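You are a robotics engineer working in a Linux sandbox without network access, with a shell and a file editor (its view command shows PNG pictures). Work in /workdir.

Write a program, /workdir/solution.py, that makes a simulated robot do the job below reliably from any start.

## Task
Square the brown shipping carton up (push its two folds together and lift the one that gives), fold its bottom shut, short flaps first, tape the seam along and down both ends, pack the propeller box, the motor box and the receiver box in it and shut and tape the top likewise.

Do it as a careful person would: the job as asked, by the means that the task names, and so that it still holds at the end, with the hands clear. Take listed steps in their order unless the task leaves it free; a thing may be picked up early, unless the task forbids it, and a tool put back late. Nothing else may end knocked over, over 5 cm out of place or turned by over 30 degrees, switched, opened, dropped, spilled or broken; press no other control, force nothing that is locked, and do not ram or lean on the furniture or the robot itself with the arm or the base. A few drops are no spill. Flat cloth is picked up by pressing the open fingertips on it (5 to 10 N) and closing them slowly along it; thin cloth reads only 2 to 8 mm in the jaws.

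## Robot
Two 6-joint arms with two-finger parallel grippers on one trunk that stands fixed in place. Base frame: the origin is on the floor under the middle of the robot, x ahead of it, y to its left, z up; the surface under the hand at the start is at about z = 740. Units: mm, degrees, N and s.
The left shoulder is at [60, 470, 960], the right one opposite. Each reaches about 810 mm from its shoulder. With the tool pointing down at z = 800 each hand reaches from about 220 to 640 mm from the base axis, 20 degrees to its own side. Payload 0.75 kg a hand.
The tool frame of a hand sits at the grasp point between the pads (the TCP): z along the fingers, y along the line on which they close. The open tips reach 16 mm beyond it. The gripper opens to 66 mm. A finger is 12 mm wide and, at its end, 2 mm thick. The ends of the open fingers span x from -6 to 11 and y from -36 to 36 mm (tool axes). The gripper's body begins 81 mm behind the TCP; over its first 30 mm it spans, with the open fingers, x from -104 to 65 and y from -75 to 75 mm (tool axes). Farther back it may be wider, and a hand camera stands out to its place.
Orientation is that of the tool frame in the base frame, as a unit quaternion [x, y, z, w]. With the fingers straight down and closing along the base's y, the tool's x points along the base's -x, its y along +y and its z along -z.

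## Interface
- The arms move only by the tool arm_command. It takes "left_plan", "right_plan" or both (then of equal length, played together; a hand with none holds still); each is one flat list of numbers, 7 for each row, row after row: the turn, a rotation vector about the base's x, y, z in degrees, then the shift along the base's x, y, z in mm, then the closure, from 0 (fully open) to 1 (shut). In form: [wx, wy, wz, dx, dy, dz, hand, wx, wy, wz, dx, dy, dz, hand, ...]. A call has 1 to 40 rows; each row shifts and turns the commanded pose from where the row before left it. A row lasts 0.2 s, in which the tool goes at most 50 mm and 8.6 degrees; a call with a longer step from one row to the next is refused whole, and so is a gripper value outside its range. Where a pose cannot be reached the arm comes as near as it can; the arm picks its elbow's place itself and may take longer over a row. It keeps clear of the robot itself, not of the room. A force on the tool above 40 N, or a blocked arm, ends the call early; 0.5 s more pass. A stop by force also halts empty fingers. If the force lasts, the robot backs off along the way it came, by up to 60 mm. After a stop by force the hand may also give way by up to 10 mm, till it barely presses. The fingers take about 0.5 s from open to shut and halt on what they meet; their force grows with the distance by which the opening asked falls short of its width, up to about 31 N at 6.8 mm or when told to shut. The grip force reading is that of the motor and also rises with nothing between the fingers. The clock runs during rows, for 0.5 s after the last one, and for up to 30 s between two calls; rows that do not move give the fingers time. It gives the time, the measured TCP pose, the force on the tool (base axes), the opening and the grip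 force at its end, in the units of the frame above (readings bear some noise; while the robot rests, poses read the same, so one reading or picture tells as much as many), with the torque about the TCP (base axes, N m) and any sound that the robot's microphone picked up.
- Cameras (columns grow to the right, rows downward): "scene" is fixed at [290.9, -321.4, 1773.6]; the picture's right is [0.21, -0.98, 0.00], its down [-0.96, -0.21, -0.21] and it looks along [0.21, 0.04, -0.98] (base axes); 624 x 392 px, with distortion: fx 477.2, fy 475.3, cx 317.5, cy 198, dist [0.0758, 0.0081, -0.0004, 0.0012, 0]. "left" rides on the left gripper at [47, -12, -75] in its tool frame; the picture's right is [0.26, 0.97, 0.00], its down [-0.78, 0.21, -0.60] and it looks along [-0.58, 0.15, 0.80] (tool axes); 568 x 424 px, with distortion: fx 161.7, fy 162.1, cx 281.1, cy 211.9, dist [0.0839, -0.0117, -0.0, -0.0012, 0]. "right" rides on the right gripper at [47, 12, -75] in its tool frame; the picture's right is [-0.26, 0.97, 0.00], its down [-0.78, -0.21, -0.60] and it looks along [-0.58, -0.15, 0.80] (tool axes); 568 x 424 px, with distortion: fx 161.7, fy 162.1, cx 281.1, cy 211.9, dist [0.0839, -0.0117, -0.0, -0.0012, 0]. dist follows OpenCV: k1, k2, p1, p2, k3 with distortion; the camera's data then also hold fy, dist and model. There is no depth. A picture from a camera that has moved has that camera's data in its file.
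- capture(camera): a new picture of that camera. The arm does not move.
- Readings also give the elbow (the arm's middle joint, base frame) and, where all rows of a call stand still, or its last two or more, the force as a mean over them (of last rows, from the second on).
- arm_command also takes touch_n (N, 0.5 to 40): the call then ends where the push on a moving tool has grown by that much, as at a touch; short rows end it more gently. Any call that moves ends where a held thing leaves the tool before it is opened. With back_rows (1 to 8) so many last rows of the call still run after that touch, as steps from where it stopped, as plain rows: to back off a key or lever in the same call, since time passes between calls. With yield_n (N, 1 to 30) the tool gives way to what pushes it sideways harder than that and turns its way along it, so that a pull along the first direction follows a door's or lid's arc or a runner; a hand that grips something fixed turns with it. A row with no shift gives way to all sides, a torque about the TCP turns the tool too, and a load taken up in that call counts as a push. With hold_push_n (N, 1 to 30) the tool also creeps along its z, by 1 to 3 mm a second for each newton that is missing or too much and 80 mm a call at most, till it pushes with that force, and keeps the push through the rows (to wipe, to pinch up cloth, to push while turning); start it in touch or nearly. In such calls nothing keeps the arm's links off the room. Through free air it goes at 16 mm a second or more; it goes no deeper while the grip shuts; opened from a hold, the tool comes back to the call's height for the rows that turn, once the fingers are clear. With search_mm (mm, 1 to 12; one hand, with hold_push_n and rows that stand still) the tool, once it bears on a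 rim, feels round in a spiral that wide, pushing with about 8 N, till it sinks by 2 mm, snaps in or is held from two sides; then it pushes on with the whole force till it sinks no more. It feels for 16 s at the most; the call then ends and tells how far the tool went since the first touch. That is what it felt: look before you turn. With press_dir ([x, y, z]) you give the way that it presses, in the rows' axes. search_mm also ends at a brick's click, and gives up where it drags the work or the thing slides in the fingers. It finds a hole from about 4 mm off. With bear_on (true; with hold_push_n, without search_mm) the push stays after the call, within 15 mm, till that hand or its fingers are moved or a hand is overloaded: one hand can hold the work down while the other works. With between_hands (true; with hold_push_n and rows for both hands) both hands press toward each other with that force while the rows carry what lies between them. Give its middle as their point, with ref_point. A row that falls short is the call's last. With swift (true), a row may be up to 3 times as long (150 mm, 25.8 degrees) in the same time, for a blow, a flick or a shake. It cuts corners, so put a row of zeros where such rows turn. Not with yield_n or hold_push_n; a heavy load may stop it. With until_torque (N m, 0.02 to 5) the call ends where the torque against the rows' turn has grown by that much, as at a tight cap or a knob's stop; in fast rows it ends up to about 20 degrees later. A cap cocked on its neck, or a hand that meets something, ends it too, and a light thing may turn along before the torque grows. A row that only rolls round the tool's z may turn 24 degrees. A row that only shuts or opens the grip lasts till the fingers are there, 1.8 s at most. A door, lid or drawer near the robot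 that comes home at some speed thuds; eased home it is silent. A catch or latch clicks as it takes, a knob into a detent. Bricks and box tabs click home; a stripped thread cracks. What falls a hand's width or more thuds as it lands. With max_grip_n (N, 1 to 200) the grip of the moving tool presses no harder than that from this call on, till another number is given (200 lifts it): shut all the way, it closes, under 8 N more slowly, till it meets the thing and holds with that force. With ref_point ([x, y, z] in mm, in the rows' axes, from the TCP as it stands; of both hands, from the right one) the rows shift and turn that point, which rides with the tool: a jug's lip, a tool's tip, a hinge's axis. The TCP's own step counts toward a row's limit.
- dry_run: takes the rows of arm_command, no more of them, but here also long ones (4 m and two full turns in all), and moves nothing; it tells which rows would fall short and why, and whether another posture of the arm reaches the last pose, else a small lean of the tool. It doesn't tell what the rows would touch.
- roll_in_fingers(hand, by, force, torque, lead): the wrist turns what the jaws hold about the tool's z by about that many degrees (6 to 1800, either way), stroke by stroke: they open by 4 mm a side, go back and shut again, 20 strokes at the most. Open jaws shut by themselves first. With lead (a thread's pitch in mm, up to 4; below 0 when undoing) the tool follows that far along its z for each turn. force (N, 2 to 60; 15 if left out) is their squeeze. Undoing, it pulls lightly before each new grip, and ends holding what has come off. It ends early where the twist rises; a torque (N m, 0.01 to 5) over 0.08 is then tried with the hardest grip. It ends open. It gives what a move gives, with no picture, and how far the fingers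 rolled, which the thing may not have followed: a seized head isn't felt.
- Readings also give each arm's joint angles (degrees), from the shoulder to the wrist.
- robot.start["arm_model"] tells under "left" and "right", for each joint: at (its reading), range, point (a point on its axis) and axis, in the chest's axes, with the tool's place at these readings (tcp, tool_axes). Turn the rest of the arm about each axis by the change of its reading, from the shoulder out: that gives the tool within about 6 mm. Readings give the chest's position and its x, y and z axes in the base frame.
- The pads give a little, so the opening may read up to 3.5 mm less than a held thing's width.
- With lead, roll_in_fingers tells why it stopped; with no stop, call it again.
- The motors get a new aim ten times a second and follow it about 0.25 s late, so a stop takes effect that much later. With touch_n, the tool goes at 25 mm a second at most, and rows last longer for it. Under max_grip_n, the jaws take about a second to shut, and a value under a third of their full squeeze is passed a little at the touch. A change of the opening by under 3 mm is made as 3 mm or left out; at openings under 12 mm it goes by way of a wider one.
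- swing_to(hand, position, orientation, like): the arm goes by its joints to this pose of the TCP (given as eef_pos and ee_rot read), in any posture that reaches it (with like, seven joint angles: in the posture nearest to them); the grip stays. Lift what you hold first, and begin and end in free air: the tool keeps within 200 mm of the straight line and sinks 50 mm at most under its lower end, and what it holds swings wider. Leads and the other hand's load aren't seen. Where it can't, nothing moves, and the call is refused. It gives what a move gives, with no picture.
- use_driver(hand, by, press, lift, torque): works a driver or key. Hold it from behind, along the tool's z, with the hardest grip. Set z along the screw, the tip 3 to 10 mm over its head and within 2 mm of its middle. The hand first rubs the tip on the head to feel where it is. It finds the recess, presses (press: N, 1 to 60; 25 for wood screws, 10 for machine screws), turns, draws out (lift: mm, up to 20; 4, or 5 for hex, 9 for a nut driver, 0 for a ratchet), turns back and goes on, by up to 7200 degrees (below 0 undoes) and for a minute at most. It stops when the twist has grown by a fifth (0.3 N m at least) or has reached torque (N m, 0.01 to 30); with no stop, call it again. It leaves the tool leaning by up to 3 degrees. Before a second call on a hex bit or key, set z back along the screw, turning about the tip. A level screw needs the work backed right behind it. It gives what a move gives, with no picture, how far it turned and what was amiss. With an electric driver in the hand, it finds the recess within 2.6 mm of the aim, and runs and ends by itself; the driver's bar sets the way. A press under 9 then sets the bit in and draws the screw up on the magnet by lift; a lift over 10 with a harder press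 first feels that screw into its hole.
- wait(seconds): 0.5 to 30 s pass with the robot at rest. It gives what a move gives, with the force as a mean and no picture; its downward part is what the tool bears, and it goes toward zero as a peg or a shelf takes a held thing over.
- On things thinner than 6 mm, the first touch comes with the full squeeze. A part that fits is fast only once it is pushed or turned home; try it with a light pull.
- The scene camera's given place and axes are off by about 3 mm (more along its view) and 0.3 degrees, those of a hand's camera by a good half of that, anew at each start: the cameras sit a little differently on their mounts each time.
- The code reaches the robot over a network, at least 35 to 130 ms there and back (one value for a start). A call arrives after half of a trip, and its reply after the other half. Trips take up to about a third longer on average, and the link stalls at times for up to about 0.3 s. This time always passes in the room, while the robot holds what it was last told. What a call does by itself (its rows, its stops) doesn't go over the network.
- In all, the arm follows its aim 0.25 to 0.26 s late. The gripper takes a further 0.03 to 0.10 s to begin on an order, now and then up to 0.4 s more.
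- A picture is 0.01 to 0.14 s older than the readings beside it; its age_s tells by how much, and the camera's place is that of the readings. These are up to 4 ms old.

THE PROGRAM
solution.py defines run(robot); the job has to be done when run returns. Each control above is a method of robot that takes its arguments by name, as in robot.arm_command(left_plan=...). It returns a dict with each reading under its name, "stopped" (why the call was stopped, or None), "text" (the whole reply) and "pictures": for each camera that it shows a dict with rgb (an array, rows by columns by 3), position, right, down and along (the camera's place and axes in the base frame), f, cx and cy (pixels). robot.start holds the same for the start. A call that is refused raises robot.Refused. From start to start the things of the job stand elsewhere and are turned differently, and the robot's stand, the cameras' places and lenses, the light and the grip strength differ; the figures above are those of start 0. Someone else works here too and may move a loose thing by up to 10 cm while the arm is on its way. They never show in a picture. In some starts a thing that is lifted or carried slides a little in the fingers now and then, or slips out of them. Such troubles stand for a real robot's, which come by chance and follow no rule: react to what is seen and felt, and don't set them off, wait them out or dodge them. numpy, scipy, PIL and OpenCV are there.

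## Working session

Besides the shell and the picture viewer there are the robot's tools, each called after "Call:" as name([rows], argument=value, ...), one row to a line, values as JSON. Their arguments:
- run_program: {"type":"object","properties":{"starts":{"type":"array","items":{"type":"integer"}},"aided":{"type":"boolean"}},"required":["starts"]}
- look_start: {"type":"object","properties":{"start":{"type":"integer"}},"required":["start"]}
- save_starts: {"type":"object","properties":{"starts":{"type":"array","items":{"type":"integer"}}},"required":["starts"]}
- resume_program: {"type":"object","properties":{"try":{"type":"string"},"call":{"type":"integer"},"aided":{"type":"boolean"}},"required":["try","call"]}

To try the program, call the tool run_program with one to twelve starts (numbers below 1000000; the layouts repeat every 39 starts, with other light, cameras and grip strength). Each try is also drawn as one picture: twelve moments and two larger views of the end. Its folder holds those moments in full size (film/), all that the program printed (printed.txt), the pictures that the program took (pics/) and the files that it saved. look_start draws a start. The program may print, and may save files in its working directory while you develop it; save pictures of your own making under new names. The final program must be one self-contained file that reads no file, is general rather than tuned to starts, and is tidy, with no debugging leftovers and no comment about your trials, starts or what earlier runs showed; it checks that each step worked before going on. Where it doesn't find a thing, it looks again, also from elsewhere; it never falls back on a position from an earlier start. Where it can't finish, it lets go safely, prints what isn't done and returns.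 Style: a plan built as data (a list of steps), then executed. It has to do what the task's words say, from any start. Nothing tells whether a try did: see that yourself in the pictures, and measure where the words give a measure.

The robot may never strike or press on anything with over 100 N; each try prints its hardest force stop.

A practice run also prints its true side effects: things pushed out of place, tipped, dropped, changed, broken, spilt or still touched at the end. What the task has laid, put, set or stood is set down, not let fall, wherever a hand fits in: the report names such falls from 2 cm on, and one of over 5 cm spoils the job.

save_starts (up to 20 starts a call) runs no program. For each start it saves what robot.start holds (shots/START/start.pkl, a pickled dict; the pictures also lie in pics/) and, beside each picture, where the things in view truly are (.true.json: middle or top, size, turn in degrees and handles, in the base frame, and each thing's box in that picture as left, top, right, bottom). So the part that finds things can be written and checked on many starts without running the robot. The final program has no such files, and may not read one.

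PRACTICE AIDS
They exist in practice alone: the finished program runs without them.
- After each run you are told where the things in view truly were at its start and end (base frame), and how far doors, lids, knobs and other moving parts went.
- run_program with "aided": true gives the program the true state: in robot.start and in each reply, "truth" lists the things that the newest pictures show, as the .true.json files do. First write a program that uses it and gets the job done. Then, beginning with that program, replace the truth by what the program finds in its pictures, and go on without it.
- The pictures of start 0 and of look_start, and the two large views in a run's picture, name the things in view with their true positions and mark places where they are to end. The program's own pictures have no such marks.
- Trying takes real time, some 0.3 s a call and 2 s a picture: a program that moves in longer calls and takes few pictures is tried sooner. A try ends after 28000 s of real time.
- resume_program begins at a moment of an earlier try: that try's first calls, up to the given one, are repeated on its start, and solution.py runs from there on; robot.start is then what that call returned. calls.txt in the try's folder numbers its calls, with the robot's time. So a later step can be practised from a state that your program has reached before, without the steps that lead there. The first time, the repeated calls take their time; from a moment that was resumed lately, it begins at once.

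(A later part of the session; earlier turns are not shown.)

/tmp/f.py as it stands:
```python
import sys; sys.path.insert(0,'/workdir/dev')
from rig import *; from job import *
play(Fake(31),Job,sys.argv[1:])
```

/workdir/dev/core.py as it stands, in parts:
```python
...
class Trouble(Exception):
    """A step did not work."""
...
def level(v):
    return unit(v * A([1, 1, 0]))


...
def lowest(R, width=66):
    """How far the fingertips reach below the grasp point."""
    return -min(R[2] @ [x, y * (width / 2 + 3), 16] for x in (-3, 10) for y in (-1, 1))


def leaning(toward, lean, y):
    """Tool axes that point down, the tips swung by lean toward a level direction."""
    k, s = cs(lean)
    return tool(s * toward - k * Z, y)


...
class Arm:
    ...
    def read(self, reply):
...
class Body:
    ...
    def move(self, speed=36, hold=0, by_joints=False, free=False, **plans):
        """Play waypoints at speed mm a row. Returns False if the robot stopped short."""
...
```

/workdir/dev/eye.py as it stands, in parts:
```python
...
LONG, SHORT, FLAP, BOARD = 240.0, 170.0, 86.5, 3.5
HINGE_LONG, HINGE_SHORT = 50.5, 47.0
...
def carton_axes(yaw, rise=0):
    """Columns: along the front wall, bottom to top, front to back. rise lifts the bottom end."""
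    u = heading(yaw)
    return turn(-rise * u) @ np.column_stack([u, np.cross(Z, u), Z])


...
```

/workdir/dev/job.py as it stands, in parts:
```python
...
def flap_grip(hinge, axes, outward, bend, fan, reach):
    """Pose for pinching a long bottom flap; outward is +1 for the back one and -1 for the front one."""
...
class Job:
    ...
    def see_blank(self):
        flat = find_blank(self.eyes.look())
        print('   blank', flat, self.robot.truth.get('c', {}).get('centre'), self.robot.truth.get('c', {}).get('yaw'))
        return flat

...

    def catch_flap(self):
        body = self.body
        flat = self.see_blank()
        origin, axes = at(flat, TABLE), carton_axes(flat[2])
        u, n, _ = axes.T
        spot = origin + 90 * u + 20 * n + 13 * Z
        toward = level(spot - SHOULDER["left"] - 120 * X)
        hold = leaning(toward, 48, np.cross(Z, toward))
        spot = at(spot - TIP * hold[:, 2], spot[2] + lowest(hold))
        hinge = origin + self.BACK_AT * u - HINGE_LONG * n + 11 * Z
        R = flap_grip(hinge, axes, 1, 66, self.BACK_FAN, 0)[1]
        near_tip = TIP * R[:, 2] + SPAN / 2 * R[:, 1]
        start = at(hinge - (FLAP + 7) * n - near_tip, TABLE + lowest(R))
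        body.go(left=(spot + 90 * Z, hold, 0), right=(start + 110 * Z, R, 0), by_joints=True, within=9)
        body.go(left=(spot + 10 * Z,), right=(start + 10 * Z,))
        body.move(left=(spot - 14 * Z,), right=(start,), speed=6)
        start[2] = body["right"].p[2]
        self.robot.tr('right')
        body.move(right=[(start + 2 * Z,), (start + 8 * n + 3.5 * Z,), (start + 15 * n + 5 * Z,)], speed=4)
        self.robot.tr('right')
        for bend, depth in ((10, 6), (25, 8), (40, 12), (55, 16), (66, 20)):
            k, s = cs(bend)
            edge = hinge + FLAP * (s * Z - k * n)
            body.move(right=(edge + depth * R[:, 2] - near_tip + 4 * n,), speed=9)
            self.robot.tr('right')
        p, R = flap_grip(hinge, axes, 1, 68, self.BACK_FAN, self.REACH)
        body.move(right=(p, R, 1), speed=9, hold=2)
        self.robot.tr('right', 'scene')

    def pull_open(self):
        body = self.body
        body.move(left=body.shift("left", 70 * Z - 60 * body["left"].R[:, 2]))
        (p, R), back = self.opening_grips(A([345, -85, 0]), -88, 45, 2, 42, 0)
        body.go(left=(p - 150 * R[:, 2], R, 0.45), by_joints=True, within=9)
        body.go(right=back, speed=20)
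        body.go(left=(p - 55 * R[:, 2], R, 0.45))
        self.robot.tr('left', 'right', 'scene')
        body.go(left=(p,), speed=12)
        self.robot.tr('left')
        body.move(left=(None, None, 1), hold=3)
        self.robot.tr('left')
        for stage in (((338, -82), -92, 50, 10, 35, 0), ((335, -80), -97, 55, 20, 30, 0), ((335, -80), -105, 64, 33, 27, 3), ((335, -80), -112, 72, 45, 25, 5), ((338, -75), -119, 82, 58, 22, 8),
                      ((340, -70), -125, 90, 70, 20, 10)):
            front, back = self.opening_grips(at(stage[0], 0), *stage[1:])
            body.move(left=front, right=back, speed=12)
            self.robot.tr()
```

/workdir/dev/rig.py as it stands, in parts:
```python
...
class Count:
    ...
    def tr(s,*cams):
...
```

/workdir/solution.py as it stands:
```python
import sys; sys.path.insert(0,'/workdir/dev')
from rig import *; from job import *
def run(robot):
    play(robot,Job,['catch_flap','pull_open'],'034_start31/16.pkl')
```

```bash
cd /workdir; cat dev/eye.py
```

```text
from collections import namedtuple
from core import *

LONG, SHORT, FLAP, BOARD = 240.0, 170.0, 86.5, 3.5
HINGE_LONG, HINGE_SHORT = 50.5, 47.0

# ---------------------------------------------------------------- pictures


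class View:
    """A picture with its camera. axes: columns right, down, along."""

    def __init__(self, picture):
        self.rgb = A(picture["rgb"], np.float32)
        self.place = A(picture["position"], float)
        self.axes = Rotation.from_matrix(np.column_stack([picture[k] for k in ("right", "down", "along")])).as_matrix()
        self.lens = A([[picture["f"], 0, picture["cx"]], [0, picture["fy"], picture["cy"]], [0, 0, 1]])
        self.dist = A(picture["dist"], float)
        tint = np.log(cv2.blur(self.rgb, (3, 3)) + 8)
        tint -= tint.mean(2, keepdims=True)
        plain = tint[(self.rgb.min(2) > 70) & (self.rgb.max(2) < 245) & (np.ptp(tint, axis=2) < 0.3)]
        if len(plain) > 500:
            self.rgb /= np.exp(np.median(plain, 0))

    def pixels(self, points, error=np.zeros(6)):
        """Where points show, the camera being off by error (shift, then turn)."""
        local = (points - self.place - error[:3]) @ turn(error[3:]) @ self.axes
        x, y = local[:, :2].T / np.maximum(local[:, 2], 1e-3)
        k1, k2, p1, p2, _ = self.dist
        r2 = np.minimum(x * x + y * y, 5.0)
        k = 1 + k1 * r2 + k2 * r2 * r2
        bent = np.column_stack([x * k + 2 * p1 * x * y + p2 * (r2 + 2 * x * x), y * k + p1 * (r2 + 2 * y * y) + 2 * p2 * x * y])
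        return bent * self.lens[[0, 1], [0, 1]] + self.lens[:2, 2]

    def within(self, pixels, margin=0):
        return ((pixels >= margin) & (pixels <= A(self.rgb.shape[1::-1]) - 1 - margin)).all(-1)

    def sample(self, pixels, image=None):
        flat = pixels.reshape(len(pixels), -1, 2).astype(np.float32)
        values = cv2.remap(self.rgb if image is None else image, flat, None, cv2.INTER_LINEAR, borderMode=cv2.BORDER_REPLICATE)
        return values.reshape(*pixels.shape[:-1], -1)

    def shift(self, error):
        self.place, self.axes = self.place + error[:3], turn(error[3:]) @ self.axes

    def plan(self, z):
        """The picture as a map of the plane at this height, on the points of MAP."""
        pixels = self.pixels(np.dstack([MAP, np.full(MAP.shape[:2], z)]).reshape(-1, 3)).reshape(MAP.shape)
        return self.sample(pixels) * self.within(pixels)[..., None]


CELL = 4
MAP = np.dstack(np.meshgrid(np.arange(80, 840, CELL), np.arange(-860, 560, CELL), indexing="ij")).astype(float)


def best_rectangle(score, length, width, yaws):
    """Middle, yaw and worth of the rectangle that holds the most of a map's score and has the least round it."""
    reach = int(math.hypot(length, width) / 2 / CELL) + 4
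    grid = CELL * np.dstack(np.mgrid[-reach:reach + 1, -reach:reach + 1])
    best = None, None, -1
    for yaw in yaws:
        beyond = (abs(grid @ turn(Z * yaw)[:2, :2]) - [length / 2, width / 2]).max(2)
        inside, border = beyond < 0, (beyond > 2) & (beyond < 14)
        worth = cv2.filter2D(score.astype(np.float32), -1, inside / inside.sum() - 0.5 * border / border.sum(),
                             borderType=cv2.BORDER_CONSTANT)
        if worth.max() > best[2]:
            best = MAP.reshape(-1, 2)[worth.argmax()], yaw, worth.max()
    return best


def warmth(rgb):
    return (rgb[..., 0] - rgb[..., 2]) / (rgb[..., 0] + rgb[..., 2] + 40)


def brown(rgb):
    """1 for card, 0 for what is grey."""
    return np.clip(warmth(rgb) / 0.2, 0, 1.2)


def dark(rgb):
    return np.clip((120 - rgb.mean(-1)) / 60, 0, 1)


# A solid is an array of four rows: a corner and the three edges that leave it.

def entry(solids, origin, rays):
    """How far along each ray the first solid is met, in ray lengths."""
    inverses = np.linalg.inv(solids[:, 1:])
    start = np.einsum("si,sij->sj", origin - solids[:, 0], inverses)
    with np.errstate(divide="ignore", invalid="ignore"):
        pace = 1 / np.einsum("ri,sij->rsj", rays, inverses)
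        low, high = -start * pace, (1 - start) * pace
    near, far = np.minimum(low, high).max(2), np.maximum(low, high).min(2)
    return np.where((near < far) & (far > 0), near, np.inf).min(1)


def rim(solids, spacing):
    """Samples along the long edges of solids: which solid, the weights of its rows, and the edge's row."""
    samples = []
    for s, solid in enumerate(solids):
        for row in (1, 2, 3):
            count = round(norm(solid[row]) / spacing)
            for corner in ((0, 0), (0, 1), (1, 0), (1, 1)):
                samples += [(s, row, 1, *np.insert(A(corner, float), row - 1, (i + 0.5) / count)) for i in range(count)]
    samples = A(samples)
    return samples[:, 0].astype(int), samples[:, 2:], samples[:, 1].astype(int)


def seek(view, error, points, along, outward, colour, window):
    """Look across an edge, at each of its points, for where the colour ends: which were found, their pixels and normals."""
    pixels = view.pixels(points, error)
    tangent = view.pixels(points + along, error) - pixels
    tangent /= norm(tangent, axis=1, keepdims=True)
    normal = tangent[:, ::-1] * [1, -1]
    normal *= np.sign(((view.pixels(points + outward, error) - pixels) * normal).sum(1, keepdims=True))
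    offsets = np.arange(-window - 3, window + 3.5, 0.5)
    across = pixels[:, None] + offsets[:, None] * normal[:, None]
    rgb = view.sample(across[:, :, None] + A([-3, -1, 1, 3])[:, None] * tangent[:, None, None]).mean(2)
    fit = colour(rgb)
    drop = (fit[:, 1:-11] + fit[:, 3:-9] - fit[:, 9:-3] - fit[:, 11:-1]) / 2
    best = (drop * (1 - 0.4 * (offsets[6:-6] / window) ** 2)).argmax(1)
    n = np.arange(len(points))
    near = rgb[n[:, None], best[:, None] + np.arange(13)]
    inner, outer = near[:, 1], near[:, 11]
    step = inner - outer
    share = ((near[:, 2:11] - outer[:, None]) * step[:, None]).sum(2) / ((step ** 2).sum(1)[:, None] + 1)
    offset = offsets[best + 6] + (np.clip(share, 0, 1).sum(1) - 4.5) / 2
    good = (drop[n, best] > 0.4) & (outer.mean(1) > 0.3 * inner.mean(1))
    return good, (pixels + offset[:, None] * normal)[good], normal[good]


def outline(view, error, solids, samples, colour, window, hiding=None):
    """Find the solids' outline in a picture: the samples found, their pixels and normals, and how many were sought."""
    index, weights, row = samples
    points = np.einsum("ni,nij->nj", weights, solids[index])
    along = solids[index, row] / norm(solids[index, row], axis=1, keepdims=True)
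    origin = view.place + error[:3]
    rays = points - origin
    side = np.cross(rays, along)
    side *= 0.6 / np.maximum(norm(side, axis=1, keepdims=True), 1e-6)
    plus, minus = (np.isfinite(entry(solids, origin, rays + sign * side)) for sign in (1, -1))
    side[plus] *= -1
    pixels = view.pixels(points, error)
    ahead = rays @ view.axes[:, 2] > 0.4 * norm(rays, axis=1)
    keep = (plus != minus) & ahead & view.within(pixels, 4)
    keep &= ~np.isfinite(entry(solids, origin, rays + side * norm(rays, axis=1, keepdims=True) * 5 / view.lens[0, 0]))
    if hiding is not None:
        keep &= entry(hiding, origin, rays) > 1
    keep = np.flatnonzero(keep)
    if not len(keep):
        return keep, np.zeros((0, 2)), np.zeros((0, 2)), 0
    good, seen, normal = seek(view, error, points[keep], along[keep], side[keep], colour, window)
    return keep[good], seen, normal, len(keep)


Fit = namedtuple("Fit", "values share errors edges")


def match(shape, guess, spread, views, colour=brown, windows=(14, 10, 6, 4, 3, 2), spacing=9, hiding=None):
    """Fit shape(values) to its outline in views, each given as (view, how far its camera may be off in mm and degrees).

    Returns the values, the cameras' errors and the share of the outline that fits."""
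    count = len(guess)
    prior = np.r_[guess, np.zeros(6 * len(views))]
    sigma = np.r_[spread, np.repeat([doubt for _, *doubt in views], 3)] + 1e-6
    state, samples = prior.copy(), rim(shape(prior[:count]), spacing)
    for window in windows:
        errors, solids = state[count:].reshape(-1, 6), shape(state[:count])
        found = [outline(view, error, solids, samples, colour, window, hiding) for (view, *_), error in zip(views, errors)]

        def misses(x):
            solids = shape(x[:count])
            return np.concatenate([
                ((view.pixels(np.einsum("ni,nij->nj", samples[1][k], solids[samples[0][k]]), error) - seen) * normal).sum(1)
                for (view, *_), error, (k, seen, normal, _) in zip(views, x[count:].reshape(-1, 6), found)])

        miss = misses(state)
        loose = np.flatnonzero(sigma > 1e-3)
        slopes = np.column_stack([(misses(state + 0.05 * np.eye(len(state))[i]) - miss) / 0.05 for i in loose])
        step = np.zeros(len(loose))
        for scale in np.geomspace(window, max(window / 6, 0.6), 6):
            weight = 1 / (1 + ((miss + slopes @ step) / scale) ** 2) ** 2 / (2 * max(scale, 1)) ** 2
            normal_matrix = (slopes.T * weight) @ slopes + np.diag(sigma[loose] ** -2)
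            step = -np.linalg.solve(normal_matrix, slopes.T @ (weight * miss) + ((state - prior) / sigma ** 2)[loose])
        state[loose] += step
    miss = miss + slopes @ step
    match.doubt = np.zeros(len(state)); match.doubt[loose] = np.sqrt(np.diag(np.linalg.inv(normal_matrix))); match.found = found; match.miss = miss
    edges = [(np.einsum("ni,nij->nj", samples[1][k], solids[samples[0][k]]), seen, normal) for k, seen, normal, _ in found]
    return Fit(state[:count], (abs(miss) < 1.2).sum() / max(40, sum(f[3] for f in found)), state[count:].reshape(-1, 6), edges)


# ---------------------------------------------------------------- the carton

def carton_axes(yaw, rise=0):
    """Columns: along the front wall, bottom to top, front to back. rise lifts the bottom end."""
    u = heading(yaw)
    return turn(-rise * u) @ np.column_stack([u, np.cross(Z, u), Z])


def carton(origin, axes, angle, bottom=(0, 0, 0, 0), top=(0, 0, 0, 0)):
    """The twelve boards. origin is the middle of the front wall's outer face; flaps: front, right, back, left, folded inward."""
    k, s = cs(angle)
    corners = A([[-120, 0, 0], [120, 0, 0], [120 + SHORT * k, 0, SHORT * s], [-120 + SHORT * k, 0, SHORT * s]]) + BOARD * Z
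    boards = []
    for i, (start, end) in enumerate(zip(corners, np.roll(corners, -1, 0))):
        along, half = unit(end - start), (HINGE_LONG, HINGE_SHORT)[i % 2]
        inward = np.cross(along, Y)
        boards.append([start - half * Y, end - start, 2 * half * Y, -BOARD * inward])
        for sign, fold in ((-1, bottom[i]), (1, top[i])):
            k, s = cs(fold)
            boards.append([start + 3 * along + sign * half * Y, end - start - 6 * along,
                           FLAP * (sign * k * Y + s * inward), BOARD * (sign * s * Y - k * inward)])
    boards = A(boards) @ axes.T
    boards[:, 0] += origin
    return boards


def blank(values):
    x, y, yaw = values
    return carton(A([x, y, TABLE]), carton_axes(yaw), 2)


# ---------------------------------------------------------------- the cameras

# Edges of the open fingers as the right hand's camera sees them (tool axes): from, to, outward.
FINGER_EDGES = A([
    [[9.1, -36.8, 12.7], [13.8, -47.2, -10.7], X], [[-2.8, -33.4, 8.8], [-7.8, -33.3, -14.8], -X],
    [[9.9, 37.1, 9.9], [14.0, 46.8, -11.4], X], [[-2.0, 32.5, 5.2], [-4.6, 32.5, -23.1], -X],
    [[5.1, -33.2, 15.7], [2.2, -33.2, 15.7], Z], [[6.4, 32.5, 15.7], [2.8, 32.5, 15.7], Z]])


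def gaps(view, error, points, seen, normal):
    return ((view.pixels(points, error) - seen) * normal).sum(1)


def mount_error(hand, shots):
    """How far a hand's camera sits from its given place (tool axes), by where the fingers show."""
    start, end, outward = np.tile(FINGER_EDGES * [1, -1 if hand == "left" else 1, 1], (7, 1, 1)).swapaxes(0, 1)
    points = start + np.repeat(np.linspace(0, 1, 7), len(FINGER_EDGES))[:, None] * (end - start)
    shift = np.zeros(3)
    for window in (10, 5, 3):
        found = []
        for view, q in shots:
            p, R = forward(hand, q)
            good, *edge = seek(view, np.r_[R @ shift, 0, 0, 0], p + points @ R.T, (end - start) @ R.T / 20, outward @ R.T, dark, window)
            found.append((view, R, p + points[good] @ R.T, *edge))
        shift = least_squares(
            lambda x: np.concatenate([gaps(view, np.r_[R @ x, 0, 0, 0], *edge) for view, R, *edge in found] + [x / 2]),
            shift, loss="soft_l1", f_scale=0.5).x
    return shift


def joint_errors(scene, shots, flat):
    """The errors of both arms' joint readings and of the scene camera that make all views of the flat carton agree."""
    middle = A([*flat[:2], TABLE])
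    found = [(None, scene, None, match(blank, flat, [0, 0, 0], [(scene, 1, 0.1)], windows=(3, 2)).edges[0])]
    for hand in HANDS:
        for view, q in shots[hand]:
            fit = match(blank, flat, [0, 0, 0], [(view, 15, 4)], windows=(30, 22, 14, 8, 5, 3, 2))
            print('   view', hand, q.round(), fit.errors[0], round(fit.share, 2), len(fit.edges[0][0]))
            if fit.share > 0.4:
                found.append((hand, view, q, fit.edges[0]))
    if min(sum(entry[0] == hand for entry in found) for hand in HANDS) < 3:
        raise Trouble("the hands' cameras do not make out the flat carton")
    spread = A([1.2, 0.6, 0.6, 2.5, 2.5, 2.5] * 2 + [3, 3, 4, 0.3, 0.3, 0.3] + [20, 20, 2])

    def misses(x):
        parts = [x / spread]
        for hand, view, q, (points, *edge) in found:
            error = x[12:18]
            if hand:
                (p0, R0), (p, R) = forward(hand, q), forward(hand, q + x[6 * HANDS.index(hand):][:6])
                error = np.r_[p + R @ R0.T @ (view.place - p0) - view.place, rotvec(R @ R0.T)]
            moved = middle + (points - middle) @ turn(Z * x[20]).T + [x[18], x[19], 0]
            miss = gaps(view, error, moved, *edge)
            parts.append(np.arcsinh(2 * miss) / (8 if hand else 4))
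        return np.concatenate(parts)

    result = least_squares(misses, np.zeros(len(spread)), max_nfev=40)
    print('   bundle', result.x, np.median(abs(np.sinh(result.fun[21:] * 8) / 2)), result.nfev)
    return {"left": result.x[:6], "right": result.x[6:12], "scene": result.x[12:18]}


class Eyes:
    def __init__(self, robot, body):
        self.robot, self.body, self.scene_error, self.mounts = robot, body, np.zeros(6), {}
        for hand in HANDS:
            view, arm = View(robot.start["pictures"][hand]), body[hand]
            self.mounts[hand] = arm.R.T @ (view.place - arm.p), arm.R.T @ view.axes

    def look(self, camera="scene"):
        view = View(self.robot.capture(camera=camera)["pictures"][camera])
        if camera == "scene":
            view.shift(self.scene_error)
        else:
            arm, (place, axes) = self.body[camera], self.mounts[camera]
            view.place, view.axes = arm.p + arm.R @ place, arm.R @ axes
        return view

    def calibrate(self, scene, shots, flat):
        for hand in HANDS:
            shift = mount_error(hand, shots[hand]); print('   mount', hand, shift)
            self.mounts[hand] = self.mounts[hand][0] + shift, self.mounts[hand][1]
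            for view, q in shots[hand]:
                view.place = view.place + forward(hand, q)[1] @ shift
        errors = joint_errors(scene, shots, flat)
        self.scene_error = self.scene_error + errors["scene"]
        for hand in HANDS:
            self.body[hand].correct(errors[hand])


def find_blank(view):
    """x, y and yaw of the flat carton's front wall, or None."""
    tone = warmth(view.plan(TABLE + 10))
    middle, yaw, worth = best_rectangle((tone > 0.1) & (tone < 0.42), LONG + SHORT, 274, range(-138, -41, 3))
    fit = match(blank, [*(middle - SHORT / 2 * heading(yaw)[:2]), yaw], [15, 15, 4], [(view, 0, 0)], windows=(10, 6, 4, 3, 2))
    find_blank.info = worth, fit.share
    return fit.values if worth > 0.35 and fit.share > 0.35 else None
```

```bash
cd /workdir; ls runs; ls runs/019_*; cat dev/L dev/V
```

```text
003_start3
004_start3
005_start3
006_start3
007_start3
008_start3
009_start3
010_start20
011_start20
012_start20
013_start25
014_start25
015_start25
016_start25
016_start3
017_start25
018_start25
019_start25
020_start25
021_start25
022_start25
023_start25
024_start25
025_start25
026_start25
027_start25
028_start25
029_start25
030_start17
031_start31
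032_start3
032_start31
033_start31
034_start31
035_start31
calls.txt
film
film.png
log.txt
pics
printed.txt
solution.py
state.pkl
#!/bin/bash
# print the newest log
d=$(ls -d /workdir/runs/* | tail -1); echo $d; cut -c1-${W:-170} $d/log.txt | ${@:-cat}; tail -5 $d/printed.txt
#!/usr/bin/env python3
# V cols scale idx... [run=NNN]: montage of the newest run's pictures by order (negative from the end) -> v/a.png
import sys,glob,subprocess
a=sys.argv[1:]; run=sorted(glob.glob('/workdir/runs/*'))[-1]
if a[-1].startswith('run='): run=glob.glob('/workdir/runs/'+a.pop()[4:]+'*')[0]
fs=[f for f in sorted(glob.glob(run+'/pics/*.png')) if '/000_' not in f]
print(' '.join(f'{i}:{f.split("/")[-1][:-4]}' for i,f in enumerate(fs)) if len(a)<3 else '')
if len(a)>2: subprocess.run(['python3','/workdir/dev/mont.py','/workdir/v/a.png',a[0],a[1]]+[fs[int(i)] for i in a[2:]])
```

```bash
cd /workdir; cat runs/019_start25/solution.py; cut -c1-200 runs/019_start25/log.txt | head -60; echo; cat runs/035_start31/log.txt
```

```text
import sys; sys.path.insert(0,'/workdir/dev')
from lib import *
cs=lambda a:(math.cos(math.radians(a)),math.sin(math.radians(a)))
def run(robot):
    quiet(); b=Bot(robot)
    u=rz(-94)@X; n=np.cross(Z,u); c=A([496,-22,0.])
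    P=lambda a,d,z: c+a*u+d*n+z*Z
    k,s=cs(25)
    RR=frame(n*s-Z*k,y=-n)
    w=66; g=0
    tip=lambda p,R,w: p-R[:,2]*16-R[:,1]*w/2
    RL=frame(u*0.6+n*0.3-Z*0.74,x=[-1,0,0])
    b.move(left=(P(68,-25,880),RL,1),right=(tip(P(165,-160,880),RR,w),RR,g),tag=None)
    b.move(left=(P(68,-25,775),),right=(tip(P(170,-143,755),RR,w),),tag=None)
    b.move(left=(P(68,-25,738),),right=(tip(P(170,-140,733),RR,w),),v=3,tag=None)
    b.by('right',Z*5,v=3,tag=None)
    b.move(right=(None,None,.6),hold=3,tag=None)
    b.by('right',Z*40+n*15,v=4); b.tr('right')
    c=A([501,-24,0.]); u=rz(-92)@X; n=np.cross(Z,u)
    F=lambda a,r,f: P(a,-51-r*cs(f)[0],752+r*cs(f)[1])
    for f,r in ((30,80),(40,78),(50,72),(60,62),(65,52)):
        b.move(right=(tip(F(170,r,f),RR,27)+Z*(10 if f<55 else 4)+n*12,),v=5); b.tr('right')
    b.move(right=(F(170,66,65)+n*8,None,1),hold=3); b.tr('right','scene'); b.save()
    b.move(right=(None,None,0),hold=3); b.by('right',-n*25+Z*40); b.tr('right','scene')
    b.wait(10); b.tr('scene')
[13.0]   
    r p[ 368.4 -190.5  792.4] e[-14.1  -6.  -14. ] er[-1.5  3.4  0.3] F[ -2.6   1.7 -13.6] T[220 -80  90] w27.3 g2.4
    truth [502.0, -24.0, 742.0] -92.0 0 BBF=-17.7 fBF=0.1 LBF=0.0 RBF=-0.0 BTF=0.0 fTF=0.1 LTF=0.0 BW=178.0 LW=2.0
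[14.4]   
    r p[ 377.7 -194.2  808.9] e[-14.6  -3.7 -13.3] er[-1.3  3.4  0.2] F[ -1.7   1.6 -11.5] T[220 -60 120] w27.3 g2.0
    truth [501.0, -22.0, 742.0] -90.0 0 BBF=-27.4 fBF=0.1 LBF=0.0 RBF=-0.0 BTF=0.0 fTF=0.2 LTF=0.0 BW=178.0 LW=2.0
[15.7]   
    r p[ 387.2 -195.6  818.1] e[-14.6  -4.8 -14.2] er[-1.4  3.5  0.3] F[ -1.6   0.8 -11.6] T[220 -90 130] w27.3 g2.6
    truth [500.0, -21.0, 742.0] -89.0 0 BBF=-34.7 fBF=0.1 LBF=0.0 RBF=-0.0 BTF=-0.0 fTF=0.2 LTF=0.0 BW=178.0 LW=2.0
[16.9]   
    r p[ 400.7 -194.6  827.8] e[-14.6  -3.3  -9.6] er[-1.2  3.4  0.5] F[-7.1 -3.1 -4.9] T[120 -50  80] w27.7 g3.1
    truth [502.0, -18.0, 742.0] -87.0 0 BBF=-42.8 fBF=0.1 LBF=0.0 RBF=-0.0 BTF=-1.3 fTF=0.2 LTF=0.0 BW=178.0 LW=2.0
[18.3]   
    r p[ 414.9 -192.4  828.3] e[-15.7  -0.6  -1.6] er[-0.6  2.6  0.9] F[-12.3  -7.1   3.7] T[-270  110  -40] w27.7 g3.0
    truth [503.0, -15.0, 742.0] -85.0 0 BBF=-47.9 fBF=0.1 LBF=0.0 RBF=-0.0 BTF=-1.5 fTF=0.2 LTF=0.0 BW=178.0 LW=2.0
[19.5]   
    r p[ 425.  -191.1  822.3] e[-14.6   1.1  -1. ] er[-0.5  2.6  1. ] F[-11.2  -6.    2.9] T[-200  150  -40] w27.7 g3.0
    truth [503.0, -15.0, 742.0] -85.0 0 BBF=-51.1 fBF=0.1 LBF=0.0 RBF=-0.0 BTF=-1.5 fTF=0.2 LTF=0.0 BW=178.0 LW=2.0
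[20.9]   
    r p[ 422.7 -191.5  819.8] e[-1.5 -0.1  8. ] er[-0.3  1.1  1.4] F[-2.8  0.4 12.8] T[-380 -270  -40] w4.7 g23.1
    truth [503.0, -14.0, 742.0] -84.0 0 BBF=-54.8 fBF=0.1 LBF=0.0 RBF=0.0 BTF=-1.6 fTF=0.2 LTF=0.0 BW=178.0 LW=2.0
[22.8]   
    r p[ 421.4 -193.4  815.4] e[-2.8 -2.   3.6] er[0.4 1.6 0.4] F[-0.5  1.1  3.4] T[-200    0  -20] w65.9 g0.3
[23.8]   
    r p[ 397.  -191.8  847.4] e[-2.2 -1.3 -4.4] er[-0.2  2.   0.2] F[ 6.4  6.5 -5.6] T[ 150 -120  100] w65.9 g0.0
    truth [503.0, -14.0, 742.0] -84.0 0 BBF=-26.4 fBF=0.1 LBF=0.0 RBF=0.0 BTF=-1.6 fTF=0.2 LTF=0.0 BW=178.0 LW=2.0
    truth [502.0, -14.0, 742.0] -84.0 0 BBF=-26.4 fBF=0.1 LBF=0.0 RBF=0.0 BTF=-1.4 fTF=0.2 LTF=0.0 BW=178.0 LW=2.0

== catch_flap
   blank [417.8 -44.6 -86.9] [416.0, -46.0, 742.0] -87.0
[18 25s]  L p[437 -122 859] e[-1 1 -3] r[1 0 0] F[-9 12 1] w66 R p[308 -227 878] e[1 0 -2] r[-1 0 0] F[-4 -5 1] w66
[19 26s]  L p[438 -122 779] e[0 0 -3] r[0 0 0] F[-8 9 5] w66 R p[307 -227 780] e[0 0 1] r[0 0 0] F[1 1 4] w66
[20 27s]  L p[439 -122 778] e[1 0 -3] r[0 0 0] F[6 -8 -4] w66
[21 28s]  L p[436 -121 774] e[-2 2 -7] r[0 1 0] F[7 -11 -7] w66
[22 29s]  L p[441 -126 770] e[4 -3 13] r[-1 -1 0] F[-6 8 8] w66 R p[307 -227 772] e[0 0 2] r[0 0 1] F[-4 -3 13] w66
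    truth [416.0, -46.0, 742.0] -87.0 0 BW=178 LW=2
[24 31s]  R p[321 -226 775] e[-1 0 -1] r[0 0 0] F[-6 -4 3] w66
    truth [417.0, -45.0, 742.0] -87.0 0 BW=178 LW=2
[26 32s]  R p[322 -226 788] e[0 -1 -1] r[0 0 0] F[1 2 -7] w66
    truth [419.0, -45.0, 742.0] -86.0 0 BBF=-4 BW=178 LW=2
[28 33s]  R p[328 -229 803] e[-2 -4 -6] r[-1 0 0] F[-1 0 -11] w66
    truth [420.0, -47.0, 743.0] -85.0 2 BBF=-11 fTF=2 BW=178 LW=2
[30 35s]  R p[344 -225 822] e[1 -1 -2] r[0 0 0] F[0 -1 -7] w66
    truth [426.0, -45.0, 742.0] -84.0 0 BW=178 LW=2
[32 36s]  R p[361 -224 833] e[0 -1 -2] r[0 0 0] F[-1 -2 -5] w66
    truth [426.0, -45.0, 742.0] -84.0 0 BW=178 LW=2
[34 37s]  R p[378 -222 838] e[0 0 -2] r[0 0 0] F[-6 -5 1] w66
    truth [426.0, -45.0, 742.0] -84.0 0 BW=178 LW=2
[36 39s]  R p[349 -224 821] e[1 0 -2] r[0 0 0] F[6 6 -5] w0
    truth [426.0, -45.0, 742.0] -84.0 0 BW=178 LW=2
   saved 38
== pull_open
[39 40s]  L p[420 -81 867] e[0 0 1] r[0 0 0] F[7 -10 -4] w66
[40 44s]  L p[157 -24 1029] e[0 0 4] r[-1 1 0] F[0 -11 0] w36
[41 46s]  R p[316 -178 958] e[2 -2 -2] r[0 0 0] F[-5 -6 -2] w0
[42 47s]  R p[315 -176 959] e[1 0 -2] r[0 0 0] F[0 0 -6] w0
[43 48s]  L p[220 -66 972] e[2 1 7] r[-1 0 0] F[0 9 0] w36
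[44 49s]  L p[219 -68 967] e[0 -1 1] r[0 0 0] F[0 1 3] w36
    truth BW=178 LW=2
[48 51s]  L p[253 -93 932] e[0 -2 0] r[0 0 0] F[-2 10 2] w36
    truth [426.0, -45.0, 742.0] -84.0 0 BW=178 LW=2
[50 52s]  L p[254 -91 930] e[0 1 -1] r[1 0 0] F[0 -6 -1] w0
    truth [426.0, -45.0, 742.0] -84.0 0 BW=178 LW=2
[52 54s]  L p[244 -83 940] e[-1 0 -7] r[1 0 0] F[1 -12 -3] w0 R p[312 -170 984] e[1 0 -2] r[0 0 0] F[0 0 -5] w0
    truth [426.0, -45.0, 742.0] -84.0 0 BW=178 LW=2
[54 55s]  L p[238 -76 955] e[-1 0 -6] r[1 0 0] F[1 -12 -2] w0 R p[317 -165 1009] e[1 -2 -1] r[0 0 0] F[-5 -7 -3] w0
    truth [426.0, -45.0, 742.0] -84.0 0 BW=178 LW=2
[56 56s]  L p[233 -71 975] e[-1 0 -5] r[0 0 0] F[-1 -1 -6] w0 R p[339 -161 1031] e[-1 -1 0] r[0 0 0] F[-7 -6 -4] w0
    truth [426.0, -45.0, 742.0] -84.0 0 BW=178 LW=2
[58 57s]  L p[230 -68 989] e[-1 0 -4] r[0 0 0] F[-2 5 -3] w0 R p[362 -162 1035] e[0 -1 -2] r[0 0 0] F[-9 -7 -4] w0
    truth [426.0, -45.0, 742.0] -84.0 0 BW=178 LW=2
[60 59s]  L p[231 -64 1002] e[-1 1 -1] r[0 0 0] F[-4 10 -3] w0 R p[391 -162 1023] e[0 -1 -1] r[0 0 0] F[-9 -7 -4] w0
    truth [426.0, -45.0, 742.0] -84.0 0 BW=178 LW=2
[62 60s]  L p[231 -65 1007] e[0 1 0] r[0 0 0] F[-6 12 -3] w0 R p[412 -161 1004] e[0 1 1] r[0 -1 0] F[-8 -4 -1] w0
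    truth [426.0, -45.0, 742.0] -84.0 0 BW=178 LW=2
   saved 63
```

```bash
cd /workdir; cat runs/017_start25/solution.py; cut -c1-200 runs/017_start25/log.txt | head -60
```

```text
import sys; sys.path.insert(0,'/workdir/dev')
from lib import *
def run(robot):
    quiet(); b=Bot(robot)
    u=rz(-94)@X; n=np.cross(Z,u); c=A([496,-22,0.])
    P=lambda a,d,z: c+a*u+d*n+z*Z
    s,k=math.sin(math.radians(25)),math.cos(math.radians(25))
    RR=frame(n*s-Z*k,y=-n)
    w=66; g=0
    tip=lambda p,R,w: p-R[:,2]*16-R[:,1]*w/2*-1*-1
    RL=frame(u*0.6+n*0.3-Z*0.74,x=[-1,0,0])
    b.move(left=(P(68,-25,880),RL,1),right=(tip(P(165,-160,880),RR,w),RR,g),tag=None)
    b.move(left=(P(68,-25,775),),right=(tip(P(170,-143,755),RR,w),))
    b.move(left=(P(68,-25,738),),right=(tip(P(170,-140,733),RR,w),),v=3); b.tr('right')
    b.by('right',Z*5,v=3)
    for g in (0.3,0.45,0.6):
        b.move(right=(None,None,g),hold=2); b.tr('right')
    for i in range(6):
        b.by('right',Z*8+n*3,v=4); b.tr('right')
[4.5]   
    l p[465.  -82.9 771.3] e[-1.3  5.2 -3.7] er[0.5 0.2 0.3] F[-4.7  4.9  4.2] T[ 170  150 -160] w0.0 g18.8
    r p[ 361.6 -184.8  789.6] e[-3.  -1.6  6.2] er[0.2 1.5 0.2] F[0.7 1.8 2.7] T[-150   40 -150] w65.9 g0.1
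[7.7]   
    l p[470.1 -91.  757.6] e[ 3.8 -2.9 19.6] er[-1.8 -1.1  1. ] F[-7.1  7.7 17. ] T[  70  210 -200] w0.0 g18.0
    r p[ 362.8 -186.5  768.6] e[-4.8 -3.1  7.2] er[-0.2  1.5  0.5] F[-3.8 -3.5 10.3] T[-150  380  -60] w65.9 g0.0
    truth [499.0, -26.0, 742.0] -94.0 0 BBF=0.0 fBF=0.1 LBF=0.0 BTF=0.0 fTF=0.0 LTF=0.0 BW=178.0 LW=2.0
[8.7]   
    r p[ 362.6 -186.5  768.5] e[-5.  -3.1  2.1] er[-0.1  1.7  0.5] F[-0.7 -0.8  1.7] T[50 40 70] w65.5 g0.1
[10.1]   
    r p[ 363.3 -186.8  768.7] e[-4.3 -3.4  2.3] er[-0.1  1.5  0.3] F[0.2 0.5 0.4] T[ 10  40 -70] w46.4 g0.1
    truth [499.0, -26.0, 742.0] -94.0 0 BBF=0.0 fBF=0.1 LBF=0.0 BTF=0.0 fTF=0.0 LTF=0.0 BW=178.0 LW=2.0
[11.5]   
    r p[ 362.4 -186.9  768.2] e[-5.2 -3.5  1.8] er[-0.   1.7  0.3] F[-0.4  0.8 -0.4] T[-190  -10  -70] w36.7 g0.3
    truth [499.0, -26.0, 742.0] -93.0 0 BBF=-0.5 fBF=0.1 LBF=0.0 BTF=0.0 fTF=0.0 LTF=0.0 BW=178.0 LW=2.0
[13.0]   
    r p[ 361.6 -186.6  767.8] e[-6.  -3.2  1.4] er[-0.1  1.7  0.2] F[-2.  -1.3  0.7] T[200  90 -10] w27.3 g1.1
    truth [501.0, -24.0, 742.0] -93.0 0 BBF=-1.6 fBF=0.1 LBF=0.0 RBF=-0.0 BTF=0.0 fTF=0.0 LTF=0.0 BW=178.0 LW=2.0
[14.2]   
    r p[ 360.9 -189.6  767.9] e[-9.7 -6.  -6.5] er[-0.9  2.3  0.6] F[-0.9  1.3 -6.8] T[180 -40 130] w26.9 g0.7
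    truth [501.0, -24.0, 742.0] -93.0 0 BBF=-1.3 fBF=0.1 LBF=0.0 BTF=0.0 fTF=0.0 LTF=0.0 BW=178.0 LW=2.0
[15.5]   
    r p[ 361.4 -189.6  773.9] e[-12.2  -5.7  -8.5] er[-1.1  2.5  0.6] F[ -1.5   1.8 -10. ] T[180 -30 160] w26.9 g0.8
    truth [501.0, -24.0, 742.0] -93.0 0 BBF=-5.0 fBF=0.1 LBF=0.0 RBF=-0.0 BTF=0.0 fTF=0.0 LTF=0.0 BW=178.0 LW=2.0
[16.7]   
    r p[ 363.1 -189.9  779.6] e[-13.5  -5.8 -10.8] er[-1.   2.9  0.4] F[ -1.9   2.4 -10. ] T[230 -10 110] w27.7 g1.8
    truth [501.0, -24.0, 742.0] -93.0 0 BBF=-8.7 fBF=0.1 LBF=0.0 RBF=-0.0 BTF=0.0 fTF=0.0 LTF=0.0 BW=178.0 LW=2.0
[17.9]   
    r p[ 364.5 -190.2  786.6] e[-15.   -5.9 -11.8] er[-1.2  3.1  0.5] F[ -2.5   1.1 -11.8] T[250 -50 100] w27.7 g2.0
    truth [501.0, -24.0, 742.0] -92.0 0 BBF=-13.3 fBF=0.1 LBF=0.0 RBF=-0.0 BTF=0.0 fTF=0.0 LTF=0.0 BW=178.0 LW=2.0
[19.2]   
    r p[ 367.8 -190.7  793.8] e[-14.7  -6.2 -12.6] er[-1.3  3.2  0.5] F[ -2.5   2.  -11.2] T[240 -40 120] w27.7 g1.7
    truth [501.0, -24.0, 742.0] -92.0 0 BBF=-18.3 fBF=0.1 LBF=0.0 RBF=-0.0 BTF=0.0 fTF=0.0 LTF=0.0 BW=178.0 LW=2.0
[20.4]   
    r p[ 370.7 -190.8  800.5] e[-14.8  -6.1 -13.9] er[-1.4  3.3  0.5] F[ -2.9   1.  -11.8] T[210 -90 100] w27.7 g2.4
    truth [501.0, -24.0, 742.0] -92.0 0 BBF=-23.3 fBF=0.1 LBF=0.0 RBF=-0.0 BTF=0.0 fTF=0.0 LTF=0.0 BW=178.0 LW=2.0
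```

```bash
cd /workdir; cat dev/fric.py; head -c 1500 runs/035_start31/calls.txt; sed -n 20,26p runs/035_start31/calls.txt | cut -c1-300; cat dev/mo.py | sed -n 60,106p
```

```text
import sys; sys.path.insert(0,'/workdir/dev')
from lib import *
from scipy.optimize import least_squares
np.set_printoptions(precision=2)
im=np.full((4*220,6*250,3),255,np.uint8); r=0
for s in (25,3):
    D=pickle.load(open(f'runs/016_start{s}/D.pkl','rb'))
    for h in SH:
        qm=A([ik(h,*d[h][1]) for d in D]); dq=np.diff(qm,axis=0)
        tau=A([fk(h,q,True)[2].T@np.r_[d[h][3],d[h][4]] for q,d in zip(qm,D)])[1:]
        lev=[]
        for d,q in zip(D,qm):
            p,R,J=fk(h,q,True); w=p-HAND*R[:,2]; rad=rz(q[0])@X
            lev.append([J[2],np.r_[0,(w-SH[h])@rad/1000,.3*math.sin(math.radians(q[1]+q[2])),0,0,0]])
        lev=A(lev)[1:]
        def err(x):
            qc=A([ik(h,d[h][0][0]+x[:3],d[h][0][1]@Rot.from_rotvec(np.radians(x[3:6])).as_matrix()) for d in D])
            return (qm-qc)[1:]
        def f(x):
            e=err(x)-tau*x[6:12]-lev[:,0]*x[12:18]-lev[:,1]*x[18:24]
            return np.r_[e.ravel(),x[:3]*.01,x[12:]*.02]
        o=least_squares(f,np.zeros(24),loss='soft_l1',f_scale=.3); x=o.x
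        res=o.fun[:tau.size].reshape(tau.shape)
        print(s,h,'t',x[:3],'E',x[3:6],'c',x[6:12],'\n   g',x[12:18],x[19:21],'res',res.std(0),'p0',(D[0][h][3],D[0][h][4]))
        for j in range(6):
            cv2.line(im,(j*250,r*220+110),(j*250+245,r*220+110),(200,200,200)); cv2.line(im,(j*250+125,r*220),(j*250+125,r*220+215),(200,200,200))
            for a,b_ in zip(dq[:,j],tau[:,j]/[1.5,4,3,.4,.6,.3][j]): cv2.circle(im,(int(j*250+125+np.arcsinh(a*2)*22),int(r*220+110-b_*70)),2,(0,0,200),-1)
        r+=1
cv2.imwrite('v/a.png',im)
1 0.1 s capture
2 6.0 s arm_command
3 6.1 s capture
4 6.2 s capture
5 9.7 s arm_command
6 9.7 s capture
7 9.8 s capture
8 13.2 s arm_command
9 13.2 s capture
10 13.3 s capture
11 16.4 s arm_command
12 16.4 s capture
13 16.6 s capture
14 21.0 s arm_command
15 21.1 s capture
16 21.2 s capture
17 21.3 s capture
18 24.9 s arm_command
19 26.0 s arm_command
20 26.8 s arm_command
21 27.8 s arm_command
22 28.9 s arm_command
23 29.0 s capture
24 30.8 s arm_command
25 30.9 s capture
26 32.0 s arm_command
27 32.1 s capture
28 33.3 s arm_command
29 33.4 s capture
30 34.6 s arm_command
31 34.7 s capture
32 35.8 s arm_command
33 35.9 s capture
34 36.9 s arm_command
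35 37.0 s capture
36 38.8 s arm_command
37 38.8 s capture
38 38.9 s capture
39 40.3 s arm_command
40 43.5 s arm_command
41 45.7 s arm_command
42 46.7 s arm_command
43 47.9 s arm_command
44 49.0 s arm_command
45 49.1 s capture
46 49.2 s capture
47 49.3 s capture
48 50.9 s arm_command
49 50.9 s capture
50 52.3 s arm_command
51 52.4 s capture
52 53.6 s arm_command
53 53.7 s capture
54 54.8 s arm_command
55 54.9 s capture
56 56.1 s arm_command
57 56.2 s capture
58 57.4 s arm_command
59 57.5 s capture
60 58.6 s arm_command
61 58.7 s capture
62 60.1 s arm_command
63 60.2 s capture
20 26.8 s arm_command
21 27.8 s arm_command
22 28.9 s arm_command
23 29.0 s capture
24 30.8 s arm_command
25 30.9 s capture
26 32.0 s arm_command
        for h in plans:
            a=s.a[h]
            if s.r['stopped']: a.cmd=a.goal=s.want[h]=(a.p,a.R); a.qg=a.q.copy(); a.side[:]=0
            elif h[0] in free: a.learn()
        return s.r
    def go(s,left=None,right=None,tol=2,n=3,tag='',**kw):
        hs=[h for h,p in (('left',left),('right',right)) if p is not None]
        s.move(left,right,free='lr',tag=None,**kw)
        for i in range(n):
            bad=[h for h in hs if np.linalg.norm(s.err(h))>tol]
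            if not bad: break
            s.move(**{h:(None,) for h in bad},v=3,free='lr',tag=None)
        if tag is not None: s.show(f'{tag} ({i})',hs)
    def by(s,h,d,**kw): return s.move(**{h:(s.p(h)+d,)},**kw)
    def grip(s,h,g,hold=3,**kw):
        a=s.a[h]; a.grip=g; s.r=s.robot.arm_command(**{h+'_plan':([0.]*6+[float(g)])*hold},**kw); s.note(s.r); a.read(s.r); s.show('grip',[h])
ROLLER=A([141.5,-50.5,0]); GRIP=A([-45,-17,0.])
def gunpose(roller,t,psi):
    k,s=cs(psi); gx=-(k*t+s*Z); gy=-s*t+k*Z; G=np.column_stack([gx,gy,np.cross(gx,gy)])
    return roller+G@(GRIP-ROLLER),G@DOWN
def line(h,wps,q=None,n=8):
    out=[]
    for (p0,R0),(p1,R1) in zip(wps,wps[1:]):
        rv=rotvec(R1@R0.T)
        for t in np.linspace(0,1,n+1):
            p=p0+t*(p1-p0); R=Rot.from_rotvec(np.radians(rv*t)).as_matrix()@R0
            q=ik(h,p,R) if q is None else ikn(h,p,R,q); out.append(q)
            if q is None: return out
    return out
def guntool(i):
    k,s=cs(i); return frame([k,0,-s],y=Y)
def gunpose(roller,t,psi,T=None,grip=GRIP):
    k,s=cs(psi); gx=-(k*t+s*Z); gy=-s*t+k*Z; G=np.column_stack([gx,gy,np.cross(gx,gy)])
    return roller+G@(grip-ROLLER),G@(guntool(57) if T is None else T)
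def guntruth(g,guess):
    from scipy.optimize import least_squares
    c=A(g['centre']); hd=A(g['handles'][0])
    def f(x):
        G=Rot.from_rotvec(x).as_matrix()@guess
        return np.r_[c+G@[-93.5,-17,0]-hd,(math.degrees(math.acos(np.clip(G[2,2],-1,1)))-g['tilt'])*1.6,x*3]
    G=Rot.from_rotvec(least_squares(f,np.zeros(3)+.01).x).as_matrix()@guess
    return c,G
def gunrep(b,T=None):
    g=b.truth.get('red tape gun')
    if not g: return
    a=b.a['right']; T=guntool(57) if T is None else T; c,G=guntruth(g,a.R@T.T)
    print('    roller',c+G@ROLLER,'axis',np.round(G[:,2]*100),'psi %.0f'%math.degrees(math.atan2(-G[2,0],G[2,1])),'tcp in gun',G.T@(a.p-c),'slip',rotvec(G.T@a.R@T.T))
```

```bash
cd /workdir; python3 - <<'E'
s=open('dev/job.py').read()
a=s.index('    def catch_flap'); b=s.index('    def pull_open')
s=s[:a]+'''    def catch_flap(self):
        body = self.body
        flat = self.see_blank()
        origin, axes = at(flat, TABLE), carton_axes(flat[2])
        u, n, _ = axes.T
        spot = origin + 100 * u + 10 * n + 11 * Z
        toward = level(spot - SHOULDER["left"] - 120 * X)
        hold = leaning(toward, 48, np.cross(Z, toward))
        spot = at(spot - TIP * hold[:, 2], spot[2] + lowest(hold))
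        hinge = origin + self.BACK_AT * u - HINGE_LONG * n + 11 * Z
        R = flap_grip(hinge, axes, 1, 62, self.BACK_FAN, 0)[1]
        near_tip = TIP * R[:, 2] + SPAN / 2 * R[:, 1]
        start = at(hinge - (FLAP + 7) * n - near_tip, TABLE + lowest(R))
        body.go(left=(spot + 90 * Z, hold, 0), right=(start + 110 * Z, R, 0), by_joints=True, within=9)
        body.go(left=(spot + 10 * Z,), right=(start + 10 * Z,), within=4)
        body.move(left=(spot - 28 * Z,), right=(start,), speed=6)
        start[2] = body["right"].p[2]
        body.move(right=[(start + 2 * Z,), (start + 8 * n + 3.5 * Z,), (start + 19 * n + 5 * Z,)], speed=4)
        self.robot.tr('right')
        for bend, depth in ((10, 6), (25, 8), (40, 12), (55, 16), (66, 20)):
            k, s = cs(bend)
            edge = hinge + FLAP * (s * Z - k * n)
            body.move(right=(edge + depth * R[:, 2] - near_tip + 8 * n,), speed=9)
            self.robot.tr('right')
        p, R = flap_grip(hinge, axes, 1, 68, self.BACK_FAN, self.REACH)
        body.move(right=(p, R, 1), speed=9, hold=2)
        self.robot.tr('right', 'scene')
        if body["right"].width < 1.5:
            raise Trouble("the flap slipped off the finger")

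'''+s[b:]
open('dev/job.py','w').write(s)
E
python3 /tmp/f.py catch_flap 2>&1 | head -12
```

```text
== catch_flap
   blank [415.9 -49.  -87.1] [416.0, -46.0, 742.0] -87.0
        hh 45 plat 56 tab 114 thing 999 l[-57  54  54 -20  26  26] q6>25 r[ 56  -2 135 -39  32  -8] q6>32
[2 4s]  L p[426 -137 859] e[0 0 0] r[0 0 0] F[0 0 0] w66 R p[303 -231 882] e[0 0 0] r[0 0 0] F[0 0 0] w66
        hh 70 plat 10 tab 29 thing 999 l[-57  63  53 -28  18  34] q6>18 r[ 56  17 139 -80  20  38] q6>19
[3 5s]  L p[426 -137 779] e[0 0 0] r[0 0 0] F[0 0 0] w66 R p[303 -231 782] e[0 0 0] r[0 0 0] F[0 0 0] w66
        hh 71 plat 10 tab -4 thing 999 l[-57  68  51 -32  16  38] q6>16 r[ 56  19 139 -86  19  44] q6>19
[4 7s]  L p[426 -137 741] e[0 0 0] r[0 0 0] F[0 0 0] w66 R p[302 -231 771] e[0 0 0] r[0 0 0] F[0 0 0] w66
        hh 68 plat 10 tab -4 thing 999 r[ 53  19 137 -82  18  37] q6>18
[5 9s]  R p[322 -230 776] e[0 0 0] r[0 0 0] F[0 0 0] w66
        hh 72 plat 29 tab -4 thing 999 r[ 53  16 136 -73  19  28] q6>19
[6 10s]  R p[322 -230 790] e[0 0 0] r[0 0 0] F[0 0 0] w66
```

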